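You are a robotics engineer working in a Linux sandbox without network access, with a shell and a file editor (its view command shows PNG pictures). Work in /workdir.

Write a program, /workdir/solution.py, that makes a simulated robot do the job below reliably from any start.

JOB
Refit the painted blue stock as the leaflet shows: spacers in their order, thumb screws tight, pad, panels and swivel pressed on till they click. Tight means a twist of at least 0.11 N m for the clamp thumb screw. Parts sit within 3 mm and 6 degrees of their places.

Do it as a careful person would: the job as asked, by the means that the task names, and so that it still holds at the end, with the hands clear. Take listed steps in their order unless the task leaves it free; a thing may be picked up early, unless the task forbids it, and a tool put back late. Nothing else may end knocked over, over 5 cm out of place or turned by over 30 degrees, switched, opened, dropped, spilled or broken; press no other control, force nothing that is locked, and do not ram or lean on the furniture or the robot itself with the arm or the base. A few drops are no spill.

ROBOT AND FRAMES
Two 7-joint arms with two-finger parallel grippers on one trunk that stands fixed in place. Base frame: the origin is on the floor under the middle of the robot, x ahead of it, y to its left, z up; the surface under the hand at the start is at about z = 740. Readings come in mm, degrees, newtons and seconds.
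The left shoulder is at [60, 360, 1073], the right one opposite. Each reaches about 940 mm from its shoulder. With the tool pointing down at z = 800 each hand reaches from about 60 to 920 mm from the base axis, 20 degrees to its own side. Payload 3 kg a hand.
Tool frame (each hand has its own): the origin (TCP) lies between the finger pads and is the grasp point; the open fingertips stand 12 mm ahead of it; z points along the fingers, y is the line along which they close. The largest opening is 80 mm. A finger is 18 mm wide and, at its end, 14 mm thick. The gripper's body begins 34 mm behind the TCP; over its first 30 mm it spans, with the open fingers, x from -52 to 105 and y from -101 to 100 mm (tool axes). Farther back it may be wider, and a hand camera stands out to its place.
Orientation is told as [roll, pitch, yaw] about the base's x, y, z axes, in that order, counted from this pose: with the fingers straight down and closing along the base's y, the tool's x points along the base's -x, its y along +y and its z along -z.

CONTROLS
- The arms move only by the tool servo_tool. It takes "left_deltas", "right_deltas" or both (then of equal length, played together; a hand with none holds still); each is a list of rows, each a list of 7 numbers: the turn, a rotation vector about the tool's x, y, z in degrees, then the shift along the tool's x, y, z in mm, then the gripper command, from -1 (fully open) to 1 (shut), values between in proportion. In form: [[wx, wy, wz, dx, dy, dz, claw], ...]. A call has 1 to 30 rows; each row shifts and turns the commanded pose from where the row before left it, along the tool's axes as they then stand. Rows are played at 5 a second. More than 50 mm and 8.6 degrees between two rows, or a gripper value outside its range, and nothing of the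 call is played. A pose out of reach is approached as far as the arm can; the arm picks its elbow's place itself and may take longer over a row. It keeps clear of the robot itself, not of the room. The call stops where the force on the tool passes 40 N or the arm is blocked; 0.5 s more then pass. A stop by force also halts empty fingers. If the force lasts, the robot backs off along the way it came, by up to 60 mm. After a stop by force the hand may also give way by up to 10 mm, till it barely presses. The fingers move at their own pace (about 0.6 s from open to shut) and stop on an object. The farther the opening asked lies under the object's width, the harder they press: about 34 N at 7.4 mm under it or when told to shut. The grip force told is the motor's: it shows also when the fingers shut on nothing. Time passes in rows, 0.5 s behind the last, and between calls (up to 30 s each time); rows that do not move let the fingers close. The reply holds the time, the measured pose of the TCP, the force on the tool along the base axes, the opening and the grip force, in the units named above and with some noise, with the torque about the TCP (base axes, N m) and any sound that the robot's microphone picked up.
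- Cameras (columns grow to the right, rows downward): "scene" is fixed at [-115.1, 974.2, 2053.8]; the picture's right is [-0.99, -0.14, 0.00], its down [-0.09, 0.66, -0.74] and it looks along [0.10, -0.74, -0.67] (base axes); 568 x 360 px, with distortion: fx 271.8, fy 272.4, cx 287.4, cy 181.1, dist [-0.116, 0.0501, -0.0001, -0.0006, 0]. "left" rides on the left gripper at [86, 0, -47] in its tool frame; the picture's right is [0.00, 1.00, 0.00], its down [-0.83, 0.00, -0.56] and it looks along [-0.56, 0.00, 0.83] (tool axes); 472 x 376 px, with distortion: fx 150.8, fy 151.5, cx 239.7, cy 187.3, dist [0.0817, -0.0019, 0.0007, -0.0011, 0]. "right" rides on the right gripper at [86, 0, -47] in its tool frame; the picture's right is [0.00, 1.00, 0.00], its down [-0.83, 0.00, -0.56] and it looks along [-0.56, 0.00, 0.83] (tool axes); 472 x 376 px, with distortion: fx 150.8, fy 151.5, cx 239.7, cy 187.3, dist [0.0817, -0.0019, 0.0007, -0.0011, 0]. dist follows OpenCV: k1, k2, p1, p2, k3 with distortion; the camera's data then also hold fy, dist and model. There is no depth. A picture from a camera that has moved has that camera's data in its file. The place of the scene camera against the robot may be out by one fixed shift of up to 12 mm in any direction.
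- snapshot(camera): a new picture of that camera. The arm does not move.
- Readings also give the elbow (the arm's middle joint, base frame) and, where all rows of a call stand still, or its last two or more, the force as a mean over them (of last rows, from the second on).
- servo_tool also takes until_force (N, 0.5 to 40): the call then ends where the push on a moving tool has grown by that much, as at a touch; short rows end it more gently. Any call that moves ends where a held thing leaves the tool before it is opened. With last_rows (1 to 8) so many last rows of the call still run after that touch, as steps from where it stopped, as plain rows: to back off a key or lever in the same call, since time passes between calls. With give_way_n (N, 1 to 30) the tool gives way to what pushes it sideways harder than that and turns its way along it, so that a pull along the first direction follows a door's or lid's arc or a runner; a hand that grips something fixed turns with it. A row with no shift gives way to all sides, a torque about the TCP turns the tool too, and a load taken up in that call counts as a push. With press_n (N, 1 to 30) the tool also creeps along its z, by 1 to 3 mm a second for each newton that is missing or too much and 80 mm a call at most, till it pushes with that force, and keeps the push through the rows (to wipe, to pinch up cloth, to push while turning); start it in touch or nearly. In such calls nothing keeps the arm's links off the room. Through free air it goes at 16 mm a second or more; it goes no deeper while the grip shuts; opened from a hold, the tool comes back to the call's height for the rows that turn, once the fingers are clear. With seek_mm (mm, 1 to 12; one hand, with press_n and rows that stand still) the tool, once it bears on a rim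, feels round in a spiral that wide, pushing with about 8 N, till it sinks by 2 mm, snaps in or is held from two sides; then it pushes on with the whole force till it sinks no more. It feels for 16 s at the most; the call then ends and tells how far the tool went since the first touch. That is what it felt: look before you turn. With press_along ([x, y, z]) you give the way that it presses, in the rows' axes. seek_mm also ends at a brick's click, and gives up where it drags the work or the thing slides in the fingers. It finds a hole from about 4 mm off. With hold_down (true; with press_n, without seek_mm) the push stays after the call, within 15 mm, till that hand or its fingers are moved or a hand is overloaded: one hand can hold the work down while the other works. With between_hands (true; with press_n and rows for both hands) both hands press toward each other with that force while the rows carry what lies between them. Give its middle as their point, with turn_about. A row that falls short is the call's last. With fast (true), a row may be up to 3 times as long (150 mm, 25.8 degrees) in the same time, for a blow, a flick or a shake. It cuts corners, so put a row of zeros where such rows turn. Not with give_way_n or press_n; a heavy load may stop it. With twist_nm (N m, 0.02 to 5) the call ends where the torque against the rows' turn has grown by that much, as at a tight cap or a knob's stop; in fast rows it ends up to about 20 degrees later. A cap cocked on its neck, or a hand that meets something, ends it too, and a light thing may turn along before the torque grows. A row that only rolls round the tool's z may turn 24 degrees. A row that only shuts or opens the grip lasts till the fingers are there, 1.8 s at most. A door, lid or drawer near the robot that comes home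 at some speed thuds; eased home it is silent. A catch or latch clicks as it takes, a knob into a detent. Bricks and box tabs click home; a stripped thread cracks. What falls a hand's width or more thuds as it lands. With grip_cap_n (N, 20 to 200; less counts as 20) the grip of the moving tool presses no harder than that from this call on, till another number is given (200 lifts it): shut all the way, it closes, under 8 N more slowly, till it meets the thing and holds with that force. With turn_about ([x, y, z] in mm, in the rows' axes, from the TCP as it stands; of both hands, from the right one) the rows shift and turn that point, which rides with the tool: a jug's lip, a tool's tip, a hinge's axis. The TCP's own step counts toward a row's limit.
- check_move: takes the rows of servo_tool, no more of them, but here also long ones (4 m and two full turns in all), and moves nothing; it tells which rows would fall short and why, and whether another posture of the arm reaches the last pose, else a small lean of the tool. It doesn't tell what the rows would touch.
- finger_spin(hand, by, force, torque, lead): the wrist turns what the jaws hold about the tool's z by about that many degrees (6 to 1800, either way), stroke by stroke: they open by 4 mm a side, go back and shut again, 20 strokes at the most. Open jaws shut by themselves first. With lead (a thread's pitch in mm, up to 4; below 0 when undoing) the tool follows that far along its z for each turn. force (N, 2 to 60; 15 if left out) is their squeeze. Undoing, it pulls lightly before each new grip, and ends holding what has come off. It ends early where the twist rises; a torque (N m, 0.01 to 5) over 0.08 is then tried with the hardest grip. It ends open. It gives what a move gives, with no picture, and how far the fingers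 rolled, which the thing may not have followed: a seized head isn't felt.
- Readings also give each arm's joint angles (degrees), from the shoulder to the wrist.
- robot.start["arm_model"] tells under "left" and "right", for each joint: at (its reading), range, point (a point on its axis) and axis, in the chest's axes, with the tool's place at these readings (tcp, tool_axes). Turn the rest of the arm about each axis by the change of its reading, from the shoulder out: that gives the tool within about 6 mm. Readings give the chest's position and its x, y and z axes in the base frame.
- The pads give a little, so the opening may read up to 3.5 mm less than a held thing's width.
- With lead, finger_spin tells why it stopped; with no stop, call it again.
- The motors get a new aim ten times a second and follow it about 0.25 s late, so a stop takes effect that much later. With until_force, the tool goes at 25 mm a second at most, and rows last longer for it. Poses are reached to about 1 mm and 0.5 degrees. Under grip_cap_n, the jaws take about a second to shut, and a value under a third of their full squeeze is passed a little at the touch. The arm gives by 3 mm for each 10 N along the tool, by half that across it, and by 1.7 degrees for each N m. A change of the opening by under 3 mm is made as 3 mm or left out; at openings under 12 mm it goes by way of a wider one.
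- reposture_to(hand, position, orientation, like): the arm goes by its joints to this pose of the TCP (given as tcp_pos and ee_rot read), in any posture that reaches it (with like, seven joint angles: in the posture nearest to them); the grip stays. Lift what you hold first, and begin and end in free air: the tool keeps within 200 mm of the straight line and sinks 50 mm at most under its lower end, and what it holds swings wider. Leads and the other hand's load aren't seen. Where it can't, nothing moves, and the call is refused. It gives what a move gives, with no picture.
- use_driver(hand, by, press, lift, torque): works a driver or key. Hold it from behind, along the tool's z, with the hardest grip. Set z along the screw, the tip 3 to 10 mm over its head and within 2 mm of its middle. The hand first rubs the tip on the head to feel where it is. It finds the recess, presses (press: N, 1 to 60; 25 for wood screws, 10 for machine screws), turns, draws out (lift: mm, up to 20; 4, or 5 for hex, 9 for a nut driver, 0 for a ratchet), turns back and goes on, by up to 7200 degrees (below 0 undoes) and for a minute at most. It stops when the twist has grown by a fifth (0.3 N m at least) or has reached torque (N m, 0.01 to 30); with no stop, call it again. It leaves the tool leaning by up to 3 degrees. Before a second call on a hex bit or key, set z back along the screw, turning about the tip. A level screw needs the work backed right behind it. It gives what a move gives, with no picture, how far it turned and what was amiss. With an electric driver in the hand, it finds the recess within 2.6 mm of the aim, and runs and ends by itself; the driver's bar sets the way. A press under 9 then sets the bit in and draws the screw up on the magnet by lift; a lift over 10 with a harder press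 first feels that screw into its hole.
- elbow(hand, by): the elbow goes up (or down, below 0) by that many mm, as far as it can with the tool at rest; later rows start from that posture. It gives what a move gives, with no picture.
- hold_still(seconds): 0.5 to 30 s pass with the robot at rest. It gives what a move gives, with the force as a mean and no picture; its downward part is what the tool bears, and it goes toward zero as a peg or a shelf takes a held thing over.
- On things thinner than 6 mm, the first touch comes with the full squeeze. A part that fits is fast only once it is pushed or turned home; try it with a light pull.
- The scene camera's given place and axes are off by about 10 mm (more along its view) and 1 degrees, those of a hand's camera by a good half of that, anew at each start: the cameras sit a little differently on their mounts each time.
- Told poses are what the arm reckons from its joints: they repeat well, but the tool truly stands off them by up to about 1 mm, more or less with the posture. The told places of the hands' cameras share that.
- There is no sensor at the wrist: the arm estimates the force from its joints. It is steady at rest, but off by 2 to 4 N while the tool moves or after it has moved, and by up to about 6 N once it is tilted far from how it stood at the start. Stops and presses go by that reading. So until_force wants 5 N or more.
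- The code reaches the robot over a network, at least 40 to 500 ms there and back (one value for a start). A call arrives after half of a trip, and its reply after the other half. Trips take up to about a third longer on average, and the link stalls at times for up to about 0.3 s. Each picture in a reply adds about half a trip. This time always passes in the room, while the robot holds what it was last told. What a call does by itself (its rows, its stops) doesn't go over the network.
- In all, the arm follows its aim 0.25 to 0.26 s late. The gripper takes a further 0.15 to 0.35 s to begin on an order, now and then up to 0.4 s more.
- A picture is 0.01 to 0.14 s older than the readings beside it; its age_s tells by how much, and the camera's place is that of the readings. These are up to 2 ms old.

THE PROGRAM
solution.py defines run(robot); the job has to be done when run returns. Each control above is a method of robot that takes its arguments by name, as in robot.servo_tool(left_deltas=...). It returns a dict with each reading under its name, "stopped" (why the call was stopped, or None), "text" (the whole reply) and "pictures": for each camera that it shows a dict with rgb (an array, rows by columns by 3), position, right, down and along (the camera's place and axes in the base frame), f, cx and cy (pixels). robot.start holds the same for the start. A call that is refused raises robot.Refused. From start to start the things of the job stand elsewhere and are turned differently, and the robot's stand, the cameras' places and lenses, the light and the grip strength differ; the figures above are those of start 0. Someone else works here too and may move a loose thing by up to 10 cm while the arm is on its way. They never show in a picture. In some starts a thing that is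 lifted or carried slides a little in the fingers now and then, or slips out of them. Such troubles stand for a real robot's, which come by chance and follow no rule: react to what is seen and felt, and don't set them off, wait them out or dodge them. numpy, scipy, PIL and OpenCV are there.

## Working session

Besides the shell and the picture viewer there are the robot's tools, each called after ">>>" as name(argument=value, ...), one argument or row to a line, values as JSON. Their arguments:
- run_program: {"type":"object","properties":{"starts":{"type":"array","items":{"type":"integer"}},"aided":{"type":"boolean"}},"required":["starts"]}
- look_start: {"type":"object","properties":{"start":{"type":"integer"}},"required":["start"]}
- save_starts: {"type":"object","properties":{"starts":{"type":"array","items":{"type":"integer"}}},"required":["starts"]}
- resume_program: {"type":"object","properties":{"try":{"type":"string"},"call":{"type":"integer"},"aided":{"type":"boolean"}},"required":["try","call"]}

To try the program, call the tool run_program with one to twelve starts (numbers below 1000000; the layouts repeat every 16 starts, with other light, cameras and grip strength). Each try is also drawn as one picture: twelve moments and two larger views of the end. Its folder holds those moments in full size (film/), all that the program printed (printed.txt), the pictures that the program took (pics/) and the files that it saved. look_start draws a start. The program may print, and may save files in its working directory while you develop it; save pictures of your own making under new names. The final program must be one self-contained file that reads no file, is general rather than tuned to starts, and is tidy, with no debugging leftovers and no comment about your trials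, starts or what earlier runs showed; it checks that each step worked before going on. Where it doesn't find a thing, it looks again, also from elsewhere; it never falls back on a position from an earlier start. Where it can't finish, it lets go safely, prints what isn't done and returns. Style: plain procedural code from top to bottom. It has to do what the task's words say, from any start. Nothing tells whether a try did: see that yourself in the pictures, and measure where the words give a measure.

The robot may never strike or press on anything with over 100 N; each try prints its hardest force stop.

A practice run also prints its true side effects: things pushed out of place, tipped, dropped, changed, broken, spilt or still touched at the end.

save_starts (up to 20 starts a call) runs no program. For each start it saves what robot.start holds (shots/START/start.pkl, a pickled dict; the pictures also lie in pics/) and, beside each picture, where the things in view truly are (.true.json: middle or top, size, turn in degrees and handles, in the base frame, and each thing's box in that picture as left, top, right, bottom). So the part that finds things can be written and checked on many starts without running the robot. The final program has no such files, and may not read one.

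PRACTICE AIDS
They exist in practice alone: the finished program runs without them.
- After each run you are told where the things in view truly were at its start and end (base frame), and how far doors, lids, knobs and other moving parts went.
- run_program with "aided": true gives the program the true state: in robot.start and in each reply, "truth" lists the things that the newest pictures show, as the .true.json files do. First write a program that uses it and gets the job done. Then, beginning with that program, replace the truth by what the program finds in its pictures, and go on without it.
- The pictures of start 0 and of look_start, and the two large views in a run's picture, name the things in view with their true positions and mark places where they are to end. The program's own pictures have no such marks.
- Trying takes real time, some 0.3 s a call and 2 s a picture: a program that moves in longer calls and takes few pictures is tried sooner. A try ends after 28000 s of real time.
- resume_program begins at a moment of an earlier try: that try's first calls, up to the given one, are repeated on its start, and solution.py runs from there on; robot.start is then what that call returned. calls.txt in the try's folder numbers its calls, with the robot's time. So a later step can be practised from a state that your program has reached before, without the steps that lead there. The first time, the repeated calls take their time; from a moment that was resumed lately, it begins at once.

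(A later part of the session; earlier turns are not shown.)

>>> run_program(
  starts=[267,268,269,270,271,272,273,274,275,276,277,278],
)

```text
start 267: the program ran to its end; ended at 1544 s after 1120 calls; force stops 0; side effects: none; picture: runs/097_start267/film.png
truly, at the start (base frame, mm): white butt spacer middle [585.0, -364.0, 771.0], turned 0.0 degrees; grey butt spacer middle [585.0, -259.0, 771.0], turned 0.0 degrees; orange butt spacer middle [585.0, -312.0, 771.0], turned 0.0 degrees; blue cheek rest middle [432.0, -436.0, 771.0], turned 103.0 degrees; black recoil pad middle [585.0, -418.0, 771.0], turned 0.0 degrees; clamp thumb screw middle [526.0, 247.0, 765.0], turned 147.0 degrees; clamp thumb screw middle [481.0, 343.0, 761.0], turned 156.0 degrees; carbon side panel middle [415.0, 144.0, 760.0], turned -77.0 degrees; rubber grip panel middle [662.0, 319.0, 763.0], turned -47.0 degrees; blue butt stock middle [576.0, 43.0, 785.0], turned -90.0 degrees; wooden rod handle middle [810.0, 445.0, 811.0], turned -90.0 degrees; brass rod guide middle [665.0, 495.0, 767.0], turned -90.0 degrees; stock leaflet middle [870.0, 2.0, 873.0], turned -108.0 degrees; beige work board middle [530.0, -30.0, 764.0], turned -90.0 degrees; yellow spout cap middle [760.0, 515.0, 772.0], turned -90.0 degrees
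truly, at the end (base frame, mm): white butt spacer middle [573.0, -128.0, 784.0], turned -2.0 degrees; grey butt spacer middle [573.0, -136.0, 784.0], turned -2.0 degrees; orange butt spacer middle [572.0, -144.0, 784.0], turned -2.0 degrees; blue cheek rest middle [536.0, -30.0, 785.0], turned 88.0 degrees; black recoil pad middle [571.0, -162.0, 785.0], turned -2.0 degrees; clamp thumb screw middle [547.0, -69.0, 808.0], turned -138.0 degrees; carbon side panel middle [599.0, -5.0, 805.0], turned -92.0 degrees; push button swivel middle [604.0, -102.0, 815.0], turned -92.0 degrees; blue butt stock middle [576.0, 43.0, 785.0], turned -92.0 degrees; beige work board middle [530.0, -29.0, 764.0], turned -90.0 degrees; stock leaflet middle [870.0, 2.0, 873.0], turned -108.0 degrees
trying again: the cheek rest has slipped
done

start 268: the program ran to its end; ended at 2175 s after 1633 calls; force stops 0; side effects: none; picture: runs/097_start268/film.png
truly, at the start (base frame, mm): white butt spacer middle [635.0, -264.0, 771.0], turned 0.0 degrees; grey butt spacer middle [635.0, -159.0, 771.0], turned 0.0 degrees; orange butt spacer middle [635.0, -212.0, 771.0], turned 0.0 degrees; blue cheek rest middle [470.0, -28.0, 771.0], turned 66.0 degrees; black recoil pad middle [635.0, -318.0, 771.0], turned 0.0 degrees; clamp thumb screw middle [535.0, 351.0, 766.0], turned -147.0 degrees; clamp thumb screw middle [508.0, 258.0, 766.0], turned -112.0 degrees; carbon side panel middle [743.0, 431.0, 755.0], turned 129.0 degrees; rubber grip panel middle [632.0, 403.0, 762.0], turned 132.0 degrees; push button swivel middle [469.0, 345.0, 784.0], turned 0.0 degrees; blue butt stock middle [626.0, 143.0, 785.0], turned -90.0 degrees; beige work board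 middle [580.0, 70.0, 764.0], turned -90.0 degrees; stock leaflet middle [911.0, 48.0, 873.0], turned -93.0 degrees; wooden rod handle middle [860.0, 545.0, 811.0], turned -90.0 degrees; brass rod guide middle [715.0, 595.0, 767.0], turned -90.0 degrees
truly, at the end (base frame, mm): white butt spacer middle [626.0, -28.0, 784.0], turned -1.0 degrees; grey butt spacer middle [625.0, -36.0, 784.0], turned -1.0 degrees; orange butt spacer middle [625.0, -44.0, 784.0], turned -1.0 degrees; blue cheek rest middle [587.0, 70.0, 785.0], turned -90.0 degrees; black recoil pad middle [625.0, -61.0, 785.0], turned -1.0 degrees; clamp thumb screw middle [599.0, 31.0, 808.0], turned 146.0 degrees; clamp thumb screw middle [600.0, 109.0, 808.0], turned -136.0 degrees; carbon side panel middle [756.0, 450.0, 755.0], turned 159.0 degrees; rubber grip panel middle [632.0, 404.0, 762.0], turned 132.0 degrees; blue butt stock middle [627.0, 144.0, 785.0], turned -91.0 degrees; beige work board middle [580.0, 71.0, 764.0], turned -90.0 degrees; stock leaflet middle [911.0, 48.0, 873.0], turned -93.0 degrees
trying again: the grey spacer has slipped
trying again: the fingers did not get down beside the rubber panel
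trying again: the fingers did not get down beside the rubber panel
trying again: the fingers did not get down beside the rubber panel
trying again: the rubber panel is not where it was
trying again: the rubber panel is not where it was
trying again: the rubber panel is not where it was
trying again: the rubber panel is not where it was
trying again: the fingers did not get down beside the rubber panel
trying again: the fingers did not get down beside the rubber panel
trying again: the rubber panel is not where it was
not done: rubber panel, carbon panel, swivel

start 269: the program ran to its end; ended at 1797 s after 1006 calls; force stops 0; side effects: none; picture: runs/097_start269/film.png
truly, at the start (base frame, mm): white butt spacer middle [635.0, -264.0, 771.0], turned 0.0 degrees; grey butt spacer middle [635.0, -159.0, 771.0], turned 0.0 degrees; orange butt spacer middle [635.0, -212.0, 771.0], turned 0.0 degrees; blue cheek rest middle [469.0, -338.0, 771.0], turned 114.0 degrees; black recoil pad middle [635.0, -318.0, 771.0], turned 0.0 degrees; clamp thumb screw middle [616.0, 449.0, 765.0], turned -62.0 degrees; clamp thumb screw middle [517.0, 158.0, 765.0], turned 10.0 degrees; carbon side panel middle [729.0, 435.0, 756.0], turned -177.0 degrees; rubber grip panel middle [482.0, 258.0, 762.0], turned 125.0 degrees; blue butt stock middle [626.0, 143.0, 785.0], turned -90.0 degrees; beige work board middle [580.0, 70.0, 764.0], turned -90.0 degrees; stock leaflet middle [918.0, 30.0, 873.0], turned -88.0 degrees
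truly, at the end (base frame, mm): white butt spacer middle [625.0, -28.0, 784.0], turned -1.0 degrees; grey butt spacer middle [625.0, -36.0, 784.0], turned -1.0 degrees; orange butt spacer middle [625.0, -44.0, 784.0], turned -1.0 degrees; blue cheek rest middle [587.0, 70.0, 785.0], turned -91.0 degrees; black recoil pad middle [624.0, -61.0, 785.0], turned -1.0 degrees; clamp thumb screw middle [598.0, 31.0, 808.0], turned 172.0 degrees; carbon side panel middle [649.0, 96.0, 805.0], turned 89.0 degrees; push button swivel middle [656.0, 0.0, 815.0], turned -92.0 degrees; blue butt stock middle [626.0, 144.0, 785.0], turned -91.0 degrees; beige work board middle [580.0, 71.0, 764.0], turned -90.0 degrees; stock leaflet middle [918.0, 30.0, 873.0], turned -88.0 degrees
done

start 270: the program ran to its end; ended at 1811 s after 973 calls; force stops 0; side effects: none; picture: runs/097_start270/film.png
truly, at the start (base frame, mm): white butt spacer middle [585.0, -364.0, 771.0], turned 0.0 degrees; grey butt spacer middle [585.0, -259.0, 771.0], turned 0.0 degrees; orange butt spacer middle [585.0, -312.0, 771.0], turned 0.0 degrees; blue cheek rest middle [419.0, 22.0, 771.0], turned 163.0 degrees; black recoil pad middle [585.0, -418.0, 771.0], turned 0.0 degrees; clamp thumb screw middle [531.0, 268.0, 765.0], turned 119.0 degrees; clamp thumb screw middle [690.0, 341.0, 765.0], turned -45.0 degrees; carbon side panel middle [630.0, 320.0, 764.0], turned -90.0 degrees; rubber grip panel middle [496.0, 356.0, 762.0], turned 88.0 degrees; push button swivel middle [419.0, 245.0, 784.0], turned 0.0 degrees; blue butt stock middle [576.0, 43.0, 785.0], turned -90.0 degrees; beige work board middle [530.0, -30.0, 764.0], turned -90.0 degrees; wooden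 rod handle middle [810.0, 445.0, 811.0], turned -90.0 degrees; brass rod guide middle [665.0, 495.0, 767.0], turned -90.0 degrees; stock leaflet middle [842.0, -49.0, 873.0], turned -89.0 degrees
truly, at the end (base frame, mm): white butt spacer middle [574.0, -127.0, 784.0], turned -1.0 degrees; grey butt spacer middle [574.0, -135.0, 784.0], turned -1.0 degrees; orange butt spacer middle [574.0, -143.0, 784.0], turned -1.0 degrees; blue cheek rest middle [536.0, -29.0, 785.0], turned -91.0 degrees; black recoil pad middle [574.0, -161.0, 785.0], turned -1.0 degrees; clamp thumb screw middle [548.0, -69.0, 808.0], turned -165.0 degrees; carbon side panel middle [599.0, -4.0, 805.0], turned -91.0 degrees; rubber grip panel middle [601.0, 142.0, 806.0], turned 89.0 degrees; push button swivel middle [605.0, -100.0, 815.0], turned -92.0 degrees; blue butt stock middle [575.0, 44.0, 785.0], turned -91.0 degrees; beige work board middle [530.0, -29.0, 764.0], turned -90.0 degrees; stock leaflet middle [842.0, -49.0, 873.0], turned -89.0 degrees
done

start 271: the program ran to its end; ended at 1481 s after 1003 calls; force stops 0; side effects: none; picture: runs/097_start271/film.png
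truly, at the start (base frame, mm): white butt spacer middle [635.0, -314.0, 771.0], turned 0.0 degrees; grey butt spacer middle [635.0, -209.0, 771.0], turned 0.0 degrees; orange butt spacer middle [635.0, -262.0, 771.0], turned 0.0 degrees; blue cheek rest middle [480.0, 9.0, 771.0], turned 118.0 degrees; black recoil pad middle [635.0, -368.0, 771.0], turned 0.0 degrees; clamp thumb screw middle [592.0, 301.0, 766.0], turned -168.0 degrees; clamp thumb screw middle [504.0, 348.0, 766.0], turned -15.0 degrees; carbon side panel middle [746.0, 376.0, 755.0], turned 41.0 degrees; rubber grip panel middle [484.0, 162.0, 762.0], turned 160.0 degrees; blue butt stock middle [626.0, 93.0, 785.0], turned -90.0 degrees; beige work board middle [580.0, 20.0, 764.0], turned -90.0 degrees; stock leaflet middle [908.0, 17.0, 873.0], turned -84.0 degrees
truly, at the end (base frame, mm): white butt spacer middle [623.0, -78.0, 784.0], turned -1.0 degrees; grey butt spacer middle [623.0, -86.0, 784.0], turned -2.0 degrees; orange butt spacer middle [622.0, -94.0, 784.0], turned -2.0 degrees; blue cheek rest middle [585.0, 20.0, 785.0], turned -91.0 degrees; black recoil pad middle [622.0, -112.0, 785.0], turned -1.0 degrees; clamp thumb screw middle [597.0, -19.0, 808.0], turned -165.0 degrees; carbon side panel middle [649.0, 45.0, 805.0], turned 89.0 degrees; push button swivel middle [654.0, -51.0, 815.0], turned -93.0 degrees; blue butt stock middle [626.0, 93.0, 785.0], turned -91.0 degrees; beige work board middle [580.0, 21.0, 764.0], turned -90.0 degrees; stock leaflet middle [908.0, 17.0, 873.0], turned -84.0 degrees
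trying again: the cheek rest has slipped
done

start 272: the program ran to its end; ended at 1583 s after 1093 calls; force stops 0; side effects: none; picture: runs/097_start272/film.png
truly, at the start (base frame, mm): white butt spacer middle [685.0, -314.0, 771.0], turned 0.0 degrees; grey butt spacer middle [685.0, -209.0, 771.0], turned 0.0 degrees; orange butt spacer middle [685.0, -262.0, 771.0], turned 0.0 degrees; blue cheek rest middle [513.0, -399.0, 771.0], turned 156.0 degrees; black recoil pad middle [685.0, -368.0, 771.0], turned 0.0 degrees; clamp thumb screw middle [567.0, 453.0, 765.0], turned 56.0 degrees; clamp thumb screw middle [528.0, 129.0, 765.0], turned -60.0 degrees; carbon side panel middle [745.0, 370.0, 764.0], turned 167.0 degrees; rubber grip panel middle [584.0, 346.0, 763.0], turned 107.0 degrees; push button swivel middle [519.0, 295.0, 784.0], turned 0.0 degrees; blue butt stock middle [676.0, 92.0, 785.0], turned -90.0 degrees; beige work board middle [630.0, 20.0, 764.0], turned -90.0 degrees; stock leaflet middle [960.0, 78.0, 873.0], turned -87.0 degrees
truly, at the end (base frame, mm): white butt spacer middle [677.0, -78.0, 784.0], turned -1.0 degrees; grey butt spacer middle [677.0, -86.0, 784.0], turned -1.0 degrees; orange butt spacer middle [677.0, -94.0, 784.0], turned -1.0 degrees; blue cheek rest middle [637.0, 20.0, 785.0], turned -90.0 degrees; black recoil pad middle [677.0, -111.0, 785.0], turned -1.0 degrees; clamp thumb screw middle [650.0, -19.0, 808.0], turned 168.0 degrees; clamp thumb screw middle [651.0, 59.0, 808.0], turned 45.0 degrees; carbon side panel middle [701.0, 46.0, 805.0], turned 89.0 degrees; rubber grip panel middle [703.0, 192.0, 806.0], turned 90.0 degrees; push button swivel middle [708.0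, -50.0, 815.0], turned -94.0 degrees; blue butt stock middle [677.0, 94.0, 785.0], turned -91.0 degrees; beige work board middle [630.0, 21.0, 764.0], turned -90.0 degrees; stock leaflet middle [960.0, 78.0, 873.0], turned -87.0 degrees
trying again: the white spacer has slipped
trying again: the white spacer is not where it was
done

start 273: the program ran to its end; ended at 1572 s after 1017 calls; force stops 0; side effects: none; picture: runs/097_start273/film.png
truly, at the start (base frame, mm): white butt spacer middle [585.0, -214.0, 771.0], turned 0.0 degrees; grey butt spacer middle [585.0, -109.0, 771.0], turned 0.0 degrees; orange butt spacer middle [585.0, -162.0, 771.0], turned 0.0 degrees; blue cheek rest middle [417.0, -44.0, 771.0], turned 140.0 degrees; black recoil pad middle [585.0, -268.0, 771.0], turned 0.0 degrees; clamp thumb screw middle [474.0, 114.0, 765.0], turned -51.0 degrees; carbon side panel middle [637.0, 502.0, 764.0], turned -179.0 degrees; blue butt stock middle [576.0, 192.0, 785.0], turned -90.0 degrees; stock leaflet middle [813.0, 136.0, 873.0], turned -89.0 degrees; beige work board middle [530.0, 120.0, 764.0], turned -90.0 degrees; wooden rod handle middle [810.0, 595.0, 811.0], turned -90.0 degrees
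truly, at the end (base frame, mm): white butt spacer middle [578.0, 23.0, 784.0], turned 0.0 degrees; grey butt spacer middle [578.0, 15.0, 784.0], turned 0.0 degrees; orange butt spacer middle [578.0, 7.0, 784.0], turned 0.0 degrees; blue cheek rest middle [538.0, 120.0, 785.0], turned -90.0 degrees; black recoil pad middle [578.0, -11.0, 785.0], turned 0.0 degrees; clamp thumb screw middle [550.0, 81.0, 808.0], turned 134.0 degrees; carbon side panel middle [600.0, 147.0, 805.0], turned 90.0 degrees; rubber grip panel middle [600.0, 293.0, 806.0], turned 90.0 degrees; push button swivel middle [608.0, 50.0, 815.0], turned -91.0 degrees; blue butt stock middle [576.0, 194.0, 785.0], turned -90.0 degrees; beige work board middle [530.0, 121.0, 764.0], turned -90.0 degrees; stock leaflet middle [813.0, 136.0, 873.0], turned -89.0 degrees
done

start 274: the program ran to its end; ended at 1791 s after 992 calls; force stops 0; side effects: none; picture: runs/097_start274/film.png
truly, at the start (base frame, mm): white butt spacer middle [635.0, -264.0, 771.0], turned 0.0 degrees; grey butt spacer middle [635.0, -159.0, 771.0], turned 0.0 degrees; orange butt spacer middle [635.0, -212.0, 771.0], turned 0.0 degrees; blue cheek rest middle [466.0, -235.0, 771.0], turned 93.0 degrees; black recoil pad middle [635.0, -318.0, 771.0], turned 0.0 degrees; clamp thumb screw middle [739.0, 278.0, 765.0], turned -77.0 degrees; clamp thumb screw middle [459.0, 192.0, 765.0], turned -54.0 degrees; carbon side panel middle [680.0, 420.0, 764.0], turned -90.0 degrees; rubber grip panel middle [617.0, 392.0, 762.0], turned -178.0 degrees; push button swivel middle [469.0, 345.0, 784.0], turned 0.0 degrees; blue butt stock middle [626.0, 143.0, 785.0], turned -90.0 degrees; beige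 work board middle [580.0, 70.0, 764.0], turned -90.0 degrees; stock leaflet middle [928.0, 192.0, 873.0], turned -88.0 degrees
truly, at the end (base frame, mm): white butt spacer middle [623.0, -28.0, 784.0], turned -1.0 degrees; grey butt spacer middle [623.0, -36.0, 784.0], turned -1.0 degrees; orange butt spacer middle [623.0, -44.0, 784.0], turned -1.0 degrees; blue cheek rest middle [586.0, 70.0, 785.0], turned -91.0 degrees; black recoil pad middle [623.0, -62.0, 785.0], turned -1.0 degrees; clamp thumb screw middle [598.0, 30.0, 808.0], turned 168.0 degrees; carbon side panel middle [649.0, 95.0, 805.0], turned -91.0 degrees; rubber grip panel middle [653.0, 241.0, 806.0], turned 88.0 degrees; push button swivel middle [655.0, -1.0, 815.0], turned -95.0 degrees; blue butt stock middle [626.0, 143.0, 785.0], turned -91.0 degrees; beige work board middle [580.0, 71.0, 764.0], turned -90.0 degrees; stock leaflet middle [928.0, 192.0, 873.0], turned -88.0 degrees
done

start 275: the program ran to its end; ended at 2657 s after 1801 calls; force stops 0; side effects: none; picture: runs/097_start275/film.png
truly, at the start (base frame, mm): white butt spacer middle [635.0, -364.0, 771.0], turned 0.0 degrees; grey butt spacer middle [635.0, -259.0, 771.0], turned 0.0 degrees; orange butt spacer middle [635.0, -312.0, 771.0], turned 0.0 degrees; blue cheek rest middle [458.0, -405.0, 771.0], turned -170.0 degrees; black recoil pad middle [635.0, -418.0, 771.0], turned 0.0 degrees; clamp thumb screw middle [766.0, 186.0, 749.0], turned -37.0 degrees; clamp thumb screw middle [477.0, 54.0, 766.0], turned 89.0 degrees; carbon side panel middle [755.0, 100.0, 748.0], turned -87.0 degrees; rubber grip panel middle [563.0, 367.0, 762.0], turned -144.0 degrees; blue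 butt stock middle [626.0, 43.0, 785.0], turned -90.0 degrees; beige work board middle [580.0, -30.0, 764.0], turned -90.0 degrees; stock leaflet middle [891.0, -59.0, 873.0], turned -86.0 degrees
truly, at the end (base frame, mm): white butt spacer middle [623.0, -127.0, 784.0], turned -1.0 degrees; grey butt spacer middle [623.0, -135.0, 784.0], turned -1.0 degrees; orange butt spacer middle [623.0, -143.0, 784.0], turned -1.0 degrees; blue cheek rest middle [586.0, -29.0, 785.0], turned -91.0 degrees; black recoil pad middle [623.0, -161.0, 785.0], turned -1.0 degrees; clamp thumb screw middle [597.0, -69.0, 808.0], turned 163.0 degrees; clamp thumb screw middle [599.0, 9.0, 808.0], turned -135.0 degrees; carbon side panel middle [648.0, -4.0, 805.0], turned 89.0 degrees; rubber grip panel middle [651.0, 142.0, 806.0], turned -91.0 degrees; blue butt stock middle [625.0, 44.0, 785.0], turned -91.0 degrees; beige work board middle [580.0, -29.0, 764.0], turned -90.0 degrees; stock leaflet middle [893.0, -58.0, 873.0], turned -86.0 degrees
trying again: the fingers did not get down beside the white spacer
trying again: the swivel has slipped
trying again: the swivel is not where it was
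trying again: the swivel is not where it was
trying again: the swivel is not where it was
trying again: the swivel is not where it was
trying again: the swivel is not where it was
trying again: the swivel is not where it was
trying again: the swivel is not where it was
trying again: the swivel is not where it was
trying again: the swivel is not where it was
not done: swivel

start 276: the program ran to its end; ended at 1457 s after 1025 calls; force stops 0; side effects: none; picture: runs/097_start276/film.png
truly, at the start (base frame, mm): white butt spacer middle [585.0, -214.0, 771.0], turned 0.0 degrees; grey butt spacer middle [585.0, -109.0, 771.0], turned 0.0 degrees; orange butt spacer middle [585.0, -162.0, 771.0], turned 0.0 degrees; blue cheek rest middle [413.0, 1.0, 771.0], turned 151.0 degrees; black recoil pad middle [585.0, -268.0, 771.0], turned 0.0 degrees; clamp thumb screw middle [513.0, 422.0, 766.0], turned -32.0 degrees; clamp thumb screw middle [501.0, 502.0, 766.0], turned -54.0 degrees; carbon side panel middle [698.0, 448.0, 755.0], turned 47.0 degrees; rubber grip panel middle [369.0, 286.0, 756.0], turned 52.0 degrees; push button swivel middle [419.0, 395.0, 784.0], turned 0.0 degrees; blue butt stock middle [576.0, 193.0, 785.0], turned -90.0 degrees; beige work board middle [530.0, 120.0, 764.0], turned -90.0 degrees
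truly, at the end (base frame, mm): white butt spacer middle [575.0, 22.0, 784.0], turned -1.0 degrees; grey butt spacer middle [575.0, 14.0, 784.0], turned -1.0 degrees; orange butt spacer middle [575.0, 6.0, 784.0], turned -1.0 degrees; blue cheek rest middle [536.0, 120.0, 785.0], turned -91.0 degrees; black recoil pad middle [574.0, -11.0, 785.0], turned -1.0 degrees; clamp thumb screw middle [550.0, 159.0, 808.0], turned -44.0 degrees; clamp thumb screw middle [548.0, 81.0, 808.0], turned 108.0 degrees; carbon side panel middle [600.0, 146.0, 805.0], turned 89.0 degrees; rubber grip panel middle [603.0, 292.0, 806.0], turned 89.0 degrees; push button swivel middle [606.0, 49.0, 815.0], turned -94.0 degrees; blue butt stock middle [577.0, 194.0, 785.0], turned -91.0 degrees; beige work board middle [530.0, 121.0, 764.0], turned -90.0 degrees; stock leaflet middle [844.0, 108.0, 873.0], turned -87.0 degrees
done

start 277: the program ran to its end; ended at 1691 s after 1030 calls; force stops 0; side effects: none; picture: runs/097_start277/film.png
truly, at the start (base frame, mm): white butt spacer middle [685.0, -264.0, 771.0], turned 0.0 degrees; grey butt spacer middle [685.0, -159.0, 771.0], turned 0.0 degrees; orange butt spacer middle [685.0, -212.0, 771.0], turned 0.0 degrees; blue cheek rest middle [523.0, -3.0, 771.0], turned 88.0 degrees; black recoil pad middle [685.0, -318.0, 771.0], turned 0.0 degrees; clamp thumb screw middle [492.0, 499.0, 766.0], turned -131.0 degrees; clamp thumb screw middle [573.0, 384.0, 762.0], turned -104.0 degrees; carbon side panel middle [697.0, 355.0, 760.0], turned 167.0 degrees; rubber grip panel middle [795.0, 322.0, 750.0], turned -1.0 degrees; push button swivel middle [519.0, 345.0, 784.0], turned 0.0 degrees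; blue butt stock middle [676.0, 143.0, 785.0], turned -90.0 degrees; beige work board middle [630.0, 70.0, 764.0], turned -90.0 degrees; stock leaflet middle [926.0, 48.0, 873.0], turned -97.0 degrees
truly, at the end (base frame, mm): white butt spacer middle [676.0, -28.0, 784.0], turned -1.0 degrees; grey butt spacer middle [676.0, -36.0, 784.0], turned -1.0 degrees; orange butt spacer middle [675.0, -44.0, 784.0], turned -1.0 degrees; blue cheek rest middle [637.0, 70.0, 785.0], turned -90.0 degrees; black recoil pad middle [675.0, -62.0, 785.0], turned -1.0 degrees; clamp thumb screw middle [651.0, 108.0, 808.0], turned -165.0 degrees; clamp thumb screw middle [649.0, 30.0, 808.0], turned 10.0 degrees; carbon side panel middle [700.0, 95.0, 805.0], turned 89.0 degrees; rubber grip panel middle [703.0, 241.0, 806.0], turned -91.0 degrees; push button swivel middle [707.0, -1.0, 815.0], turned -92.0 degrees; blue butt stock middle [677.0, 143.0, 785.0], turned -91.0 degrees; beige work board middle [630.0, 71.0, 764.0], turned -90.0 degrees; stock leaflet middle [926.0, 48.0, 873.0], turned -97.0 degrees
trying again: the carbon panel has slipped
done

start 278: the program ran to its end; ended at 1687 s after 1015 calls; force stops 0; side effects: none; picture: runs/097_start278/film.png
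truly, at the start (base frame, mm): white butt spacer middle [635.0, -214.0, 771.0], turned 0.0 degrees; grey butt spacer middle [635.0, -109.0, 771.0], turned 0.0 degrees; orange butt spacer middle [635.0, -162.0, 771.0], turned 0.0 degrees; blue cheek rest middle [465.0, 4.0, 771.0], turned -140.0 degrees; black recoil pad middle [635.0, -268.0, 771.0], turned 0.0 degrees; clamp thumb screw middle [613.0, 410.0, 765.0], turned 114.0 degrees; clamp thumb screw middle [459.0, 283.0, 765.0], turned -36.0 degrees; carbon side panel middle [740.0, 430.0, 755.0], turned -118.0 degrees; rubber grip panel middle [412.0, 458.0, 750.0], turned 168.0 degrees; push button swivel middle [469.0, 395.0, 784.0], turned 0.0 degrees; blue butt stock middle [626.0, 193.0, 785.0], turned -90.0 degrees; beige work board middle [580.0, 120.0, 764.0], turned -90.0 degrees; stock leaflet middle [938.0, 144.0, 873.0], turned -104.0 degrees
truly, at the end (base frame, mm): white butt spacer middle [620.0, 22.0, 784.0], turned -2.0 degrees; grey butt spacer middle [620.0, 14.0, 784.0], turned -2.0 degrees; orange butt spacer middle [620.0, 6.0, 784.0], turned -2.0 degrees; blue cheek rest middle [584.0, 121.0, 785.0], turned -92.0 degrees; black recoil pad middle [619.0, -11.0, 785.0], turned -2.0 degrees; clamp thumb screw middle [595.0, 81.0, 808.0], turned -139.0 degrees; clamp thumb screw middle [597.0, 159.0, 808.0], turned 135.0 degrees; carbon side panel middle [647.0, 145.0, 805.0], turned -92.0 degrees; rubber grip panel middle [652.0, 291.0, 806.0], turned 88.0 degrees; push button swivel middle [652.0, 48.0, 815.0], turned -93.0 degrees; blue butt stock middle [625.0, 193.0, 785.0], turned -92.0 degrees; beige work board middle [580.0, 122.0, 764.0], turned -90.0 degrees; stock leaflet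 middle [938.0, 144.0, 873.0], turned -104.0 degrees
done
```

```bash
cd /workdir; ls runs/095_start259/pics | sed -n '60,72p' | tr '\n' ' '; cat > dev/strip.py <<'E'
# usage: strip.py run from to [step] [cols] -> the program's pictures in a row
import sys, glob, os, numpy as np
from PIL import Image, ImageDraw
ims = []
for arg in sys.argv[1:]:
    run, ns = arg.split(':')
    for n in ns.split(','):
        f = [f for f in glob.glob('runs/%s/pics/*.png' % run) if int(os.path.basename(f).split('_')[0]) == int(n)][0]
        im = Image.open(f).convert('RGB').resize((400, 319)); im = Image.fromarray((255 * (np.array(im) / 255.) ** 0.75).astype(np.uint8))
        ImageDraw.Draw(im).text((3, 305), run[-3:] + ' ' + os.path.basename(f), fill=(255, 0, 0)); ims.append(im)
W = Image.new('RGB', (400 * min(4, len(ims)), 319 * ((len(ims) + 3) // 4)))
for i, im in enumerate(ims): W.paste(im, (i % 4 * 400, i // 4 * 319))
W.save('v/a.png')
E
grep -n "snapshot" runs/095_start259/calls.txt | sed -n '30,34p' | cut -c1-100; sed -n '146,153p' runs/095_start259/calls.txt | cut -c1-220; ls runs/097_start275/pics | wc -l; ls runs/097_start275/pics | head -8
```

```text
148_right.png 152_right.json 152_right.png 157_right.json 157_right.png 161_right.json 161_right.png 166_right.json 166_right.png 170_right.json 170_right.png 173_right.json 173_right.png 139:139 165.2 s snapshot
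143:143 169.2 s snapshot
147:147 171.8 s snapshot
150:150 174.3 s snapshot
157:157 183.4 s snapshot
146 171.6 s servo_tool
147 171.8 s snapshot
148 172.3 s check_move
149 174.1 s servo_tool
150 174.3 s snapshot
151 176.1 s servo_tool
152 177.7 s servo_tool
153 179.7 s servo_tool
596
000_left.json
000_left.png
000_right.json
000_right.png
000_scene.json
000_scene.png
007_right.json
007_right.png
```

```bash
cd /workdir; ls -d 097_* | head -20; cat 097_start268/printed.txt | head -40; wc -l solution.py; ls src
```

```text
2285 solution.py
a_head.py
b_motion.py
c_vision.py
d_shapes.py
e_scene.py
f_plan.py
g_look.py
h_handle.py
i_seat.py
j_run.pyls: cannot access '097_*': No such file or directory
cat: 097_start268/printed.txt: No such file or directory
```

```bash
cd /workdir; cat dev/strip.py; cat dev/base.py | head -80
```

```text
# usage: strip.py run from to [step] [cols] -> the program's pictures in a row
import sys, glob, os, numpy as np
from PIL import Image, ImageDraw
ims = []
for arg in sys.argv[1:]:
    run, ns = arg.split(':')
    for n in ns.split(','):
        f = [f for f in glob.glob('runs/%s/pics/*.png' % run) if int(os.path.basename(f).split('_')[0]) == int(n)][0]
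        im = Image.open(f).convert('RGB').resize((400, 319)); im = Image.fromarray((255 * (np.array(im) / 255.) ** 0.75).astype(np.uint8))
        ImageDraw.Draw(im).text((3, 305), run[-3:] + ' ' + os.path.basename(f), fill=(255, 0, 0)); ims.append(im)
W = Image.new('RGB', (400 * min(4, len(ims)), 319 * ((len(ims) + 3) // 4)))
for i, im in enumerate(ims): W.paste(im, (i % 4 * 400, i // 4 * 319))
W.save('v/a.png')
import pickle, glob, sys, time
from PIL import Image, ImageDraw
for f in sorted(glob.glob('/workdir/src/[a-j]_*.py')):
    exec(compile(open(f).read(), f, 'exec'))
np.set_printoptions(suppress=True, precision=2, linewidth=200)
RUNS = {int(d.split('start')[-1]): d for d in sorted(glob.glob('/workdir/runs/03[34]_start*'))}
def lv(f):
    p = pickle.load(open(f, 'rb'))
    return view_of(p, p['hand'], tool=p['tool'], jaws=p['w'], truth=p['truth'], raw=p['rgb'], name=f.split('/')[-1][:-4])
def lvs(s, pat): return [lv(f) for f in sorted(glob.glob(RUNS[s] + '/' + pat + '.pkl'))]
def tr(v, name):
    t = v['truth'] or []
    if isinstance(t, dict): t = t['things']
    return [x for x in t if name in x['name']]
def fresh():
    S['mount'] = {c: np.zeros(6) for c in ('left', 'right', 'scene')}; S['white'] = {c: vec(136, 125, 110) for c in ('left', 'right', 'scene')}
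fresh()
def overlay(v, things, scale=3, crop=None, mask=None, g=0.7):
    im = Image.fromarray((255 * (v['raw'] / 255.) ** g).astype(np.uint8)); im = im.resize((im.width * scale, im.height * scale), Image.BICUBIC)
    d = ImageDraw.Draw(im); m = covered(v) if mask is None else mask; alluv = []
    for shape, pose in things:
        p, uv, n = contour(v, shape, pose, m)
        alluv += list(uv)
        for (u, w) in (uv + 0.5) * scale - 0.5: d.rectangle([u - .5, w - .5, u + .5, w + .5], fill=(255, 255, 0))
    if crop:
        c = ((np.min(alluv, 0) + np.max(alluv, 0)) / 2 if alluv else vec(236, 188)) * scale
        im = im.crop((int(c[0] - crop[0] / 2), int(c[1] - crop[1] / 2), int(c[0] + crop[0] / 2), int(c[1] + crop[1] / 2)))
    return im
def sheet(ims, cols, out='/workdir/v/a.png', labels=None):
    w, h = max(i.width for i in ims), max(i.height for i in ims)
    W = Image.new('RGB', (w * cols, h * ((len(ims) + cols - 1) // cols)))
    for i, im in enumerate(ims):
        W.paste(im, (i % cols * w, i // cols * h))
        if labels: ImageDraw.Draw(W).text((i % cols * w + 3, i // cols * h + 3), str(labels[i]), fill=(0, 255, 0))
    W.save(out)
def flat(vs, o, u, w, a0, a1, b0, b1, res=0.25, grid=10, g=0.6, mode='median'):
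    o, u, w = map(np.array, (o, u, w))
    a, b = np.meshgrid(np.arange(a0, a1, res), np.arange(b0, b1, res)); P = o + a[..., None] * u + b[..., None] * w
    ims = []
    for v in vs:
        uv = project(v, P).astype(np.float32)
        im = cv2.remap(v['raw'], uv, None, cv2.INTER_CUBIC).astype(float); im[sample(covered(v), uv, 1) > 0] = np.nan; ims.append(im)
    return ims
def gridim(im, a0, a1, b0, b1, res, grid=10, g=0.6):
    im = Image.fromarray((255 * (np.nan_to_num(im).clip(0, 255) / 255.) ** g).astype(np.uint8)); d = ImageDraw.Draw(im)
    A = range(-(-a0 // grid) * grid, a1 + 1, grid)
    for b in range(-(-b0 // grid) * grid, b1 + 1, grid):
        d.text((0, (b - b0) / res - 5), str(b), fill=(255, 255, 0))
        for a in A:
            x, y = (a - a0) / res, (b - b0) / res; d.line([x - 1, y, x + 1, y], fill=(255, 0, 0)); d.line([x, y - 1, x, y + 1], fill=(255, 0, 0))
    for a in A: d.text(((a - a0) / res - 8, 0), str(a), fill=(255, 255, 0))
    return im

CAL = pickle.load(open('/workdir/dev/cal2.pkl', 'rb'))[1]
def setup(s):
    fresh()
    for h in HANDS: S['mount'][h] = CAL[s, h][0]
    S['stock'] = CAL[s, 'left'][1]
    S['bench'] = (S['stock'][0] * vec(1, 1, 0), turn(heading(S['stock'][1][:, 0]) * Z))
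    for h in HANDS: S['white'][h] = board_colour(lvs(s, 'over_%s*' % h))
    S['poses'] = {n: bench(p['home'], turn(90 * Z) if n == 'swivel' else np.eye(3)) for n, p in PARTS.items() if 'home' in p}

def rundir(s): return sorted(glob.glob('/workdir/runs/*_start%s' % s))[-1]
def load(f):
    S.update(failures=[], surveys=0, upset=set())
    d = pickle.load(open(f, 'rb')); S.update(d['S'])
    for v in d['views']: v['raw'] = v['rgb']; v['rgb'] = v['rgb'].astype(np.float32)
    return d
def fingers_on(im, v, scale):
    m = cv2.resize(covered(v), None, fx=scale, fy=scale, interpolation=cv2.INTER_NEAREST); e = m - cv2.erode(m, np.ones((3, 3), np.uint8))
    a = np.array(im); a[e > 0] = (255, 0, 0); return Image.fromarray(a)
def wrap(a): return (a + 180.0) % 360.0 - 180.0

import json, os
def pic_list(run, hand=None):
    fs = [f for f in glob.glob('/workdir/runs/%s/pics/*.json' % run) if 'scene' not in f and 'true' not in f]
    out = sorted((int(os.path.basename(f).split('_')[0]), os.path.basename(f)[:-5].split('_')[1]) for f in fs)
    return [e for e in out if hand in (None, e[1])]
def pic(run, n, hand, jaws=80):
    f = '/workdir/runs/%s/pics/%03d_%s' % (run, n, hand)
```

```bash
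cd /workdir; ls runs | tail -14; cat runs/097_start268/printed.txt | head -40; wc -l runs/097_start268/calls.txt; ls runs/097_start268/pics | grep png | tr '\n' ' '; sed -n 80,120p dev/base.py
```

```text
095_start266
096_start259
097_start267
097_start268
097_start269
097_start270
097_start271
097_start272
097_start273
097_start274
097_start275
097_start276
097_start277
097_start278
trying again: the grey spacer has slipped
trying again: the fingers did not get down beside the rubber panel
trying again: the fingers did not get down beside the rubber panel
trying again: the fingers did not get down beside the rubber panel
trying again: the rubber panel is not where it was
trying again: the rubber panel is not where it was
trying again: the rubber panel is not where it was
trying again: the rubber panel is not where it was
trying again: the fingers did not get down beside the rubber panel
trying again: the fingers did not get down beside the rubber panel
trying again: the rubber panel is not where it was
not done: rubber panel, carbon panel, swivel
1633 runs/097_start268/calls.txt
000_left.png 000_right.png 000_scene.png 007_right.png 012_right.png 016_right.png 021_right.png 025_right.png 030_right.png 035_right.png 042_left.png 047_left.png 052_left.png 056_left.png 061_left.png 065_left.png 070_left.png 076_left.png 080_left.png 085_left.png 089_left.png 098_right.png 1001_left.png 1005_left.png 1009_left.png 1013_left.png 1016_left.png 1023_left.png 1027_left.png 1031_left.png 1035_left.png 103_right.png 1042_right.png 1046_right.png 1050_right.png 1056_left.png 1060_left.png 1064_left.png 1069_left.png 1073_left.png 1077_left.png 107_right.png 1082_left.png 1086_left.png 1090_left.png 1095_left.png 1099_left.png 1103_left.png 1106_left.png 1113_left.png 1117_left.png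 1121_left.png 1125_left.png 1132_right.png 1136_right.png 1140_right.png 1146_left.png 1150_left.png 1155_left.png 1160_left.png 1164_left.png 1168_left.png 116_left.png 1173_left.png 1177_left.png 1181_left.png 1185_left.png 1189_left.png 1193_left.png 1197_left.png 1201_left.png 1205_left.png 120_left.png 1211_left.png 1215_left.png 1220_left.png 1224_left.png 1232_right.png 1236_right.png 1240_right.png 1246_left.png 1250_left.png 1254_left.png 1258_left.png 125_left.png 1262_left.png 1266_left.png 1270_left.png 1274_left.png 1278_left.png 1284_left.png 1288_left.png 128_left.png 1292_left.png 1296_left.png 1304_right.png 1308_right.png 1312_right.png 1319_left.png 1323_left.png 1327_left.png 1331_left.png 1335_left.png 1339_left.png 1343_left.png 1347_left.png 1351_left.png 1357_left.png 1361_left.png 1365_left.png 1369_left.png 1376_right.png 1380_right.png 1384_right.png 138_left.png 1391_left.png 1395_left.png 1399_left.png 1403_left.png 1407_left.png 1411_left.png 1415_left.png 1419_left.png 1423_left.png 1429_left.png 1433_left.png 1437_left.png 1441_left.png 1447_right.png 1451_right.png 1455_right.png 1461_left.png 1465_left.png 1469_left.png 1473_left.png 1477_left.png 1482_left.png 1487_left.png 1491_left.png 1495_left.png 1500_left.png 1504_left.png 1508_left.png 1512_left.png 1519_left.png 1523_left.png 1527_left.png 1531_left.png 1538_right.png 1542_right.png 1546_right.png 1552_left.png 1556_left.png 1560_left.png 1565_left.png 1569_left.png 156_right.png 1573_left.png 1579_left.png 1583_left.png 1587_left.png 1590_left.png 1602_left.png 1607_left.png 1612_left.png 1616_left.png 161_right.png 1620_left.png 1624_left.png 1627_left.png 1634_left.png 1638_left.png 1642_left.png 1646_left.png 1652_right.png 1656_right.png 165_right.png 1660_right.png 1668_left.png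 1672_left.png 1676_left.png 1680_left.png 1684_left.png 1688_left.png 1692_left.png 1696_left.png 169_right.png 1700_left.png 174_right.png 178_right.png 181_right.png 221_right.png 226_right.png 230_right.png 234_right.png 238_right.png 243_right.png 247_right.png 251_right.png 255_right.png 258_right.png 275_right.png 279_right.png 283_right.png 287_right.png 291_right.png 296_right.png 300_right.png 304_right.png 308_right.png 311_right.png 352_right.png 356_right.png 361_right.png 365_right.png 369_right.png 373_right.png 377_right.png 381_right.png 386_right.png 389_right.png 427_right.png 431_right.png 435_right.png 439_right.png 444_right.png 448_right.png 452_right.png 456_right.png 460_right.png 463_right.png 482_right.png 486_right.png 490_right.png 539_right.png 543_right.png 547_right.png 573_right.png 577_right.png 581_right.png 589_left.png 593_left.png 597_left.png 601_left.png 605_left.png 609_left.png 613_left.png 622_left.png 656_left.png 660_left.png 664_left.png 668_left.png 672_left.png 676_left.png 681_left.png 685_left.png 689_left.png 693_left.png 703_left.png 716_left.png 720_left.png 724_left.png 728_left.png 740_left.png 767_left.png 771_left.png 775_left.png 779_left.png 783_left.png 787_left.png 791_left.png 795_left.png 799_left.png 803_left.png 810_left.png 822_left.png 826_left.png 830_left.png 834_left.png 843_left.png 864_left.png 868_left.png 872_left.png 876_left.png 880_left.png 884_left.png 889_left.png 893_left.png 897_left.png 900_left.png 907_left.png 911_left.png 915_left.png 919_left.png 926_right.png 930_right.png 934_right.png 941_left.png 945_left.png 949_left.png 953_left.png 957_left.png 961_left.png 965_left.png 969_left.png 974_left.png 979_left.png 983_left.png 987_left.png 993_left.png 997_left.png     f = '/workdir/runs/%s/pics/%03d_%s'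 % (run, n, hand)
    c = json.load(open(f + '.json')); c['rgb'] = np.array(Image.open(f + '.png').convert('RGB'))
    Rc = np.array([(0, 1, 0), (-0.827, 0, -0.562), (-0.562, 0, 0.827)]).T
    v = view_of(c, hand, jaws=jaws, raw=c['rgb'], name=str(n))
    v['tool'] = chain(v['told'], inverse((CAMERA, Rc)))
    return v
def from_pics(run):
    """Calibration of both cameras from the first pictures of a run."""
    fresh(); S.update(poses={}, done=set(), upset=set(), stuck=set(), failures=[], surveys=0, held={})
    place_bench(spot_stock([pic(run, 0, h) for h in HANDS])[0])
    for hand in HANDS[::-1]:
        views = [pic(run, n, hand) for n, _ in pic_list(run, hand)[1:8]]
        S["white"][hand], masks, fits = board_colour(views), [covered(view) for view in views], []
        for depth in (0, 12, -12, 24):
            S["mount"][hand] = vec(0, 0, depth, 0, 0, 0)
            rough = spot_stock(views[:1])[0] or S["stock"]
            found = fit(STOCK, rough, views, masks, vec(5, 5, 2, 0.5, 0.5, 2), (10, 8, 6, 4, 2.5, 1.5, 1.5, 1.5), 5.0)
            fits.append((*found, S["mount"][hand]))
        pose, support, S["mount"][hand] = max(fits, key=lambda result: result[1])
        place_bench(pose)
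    S["poses"] = {name: home(name) for name in PARTS if "home" in PARTS[name]}
    S["leaflet"] = bench(vec(200, -50, 0))
```

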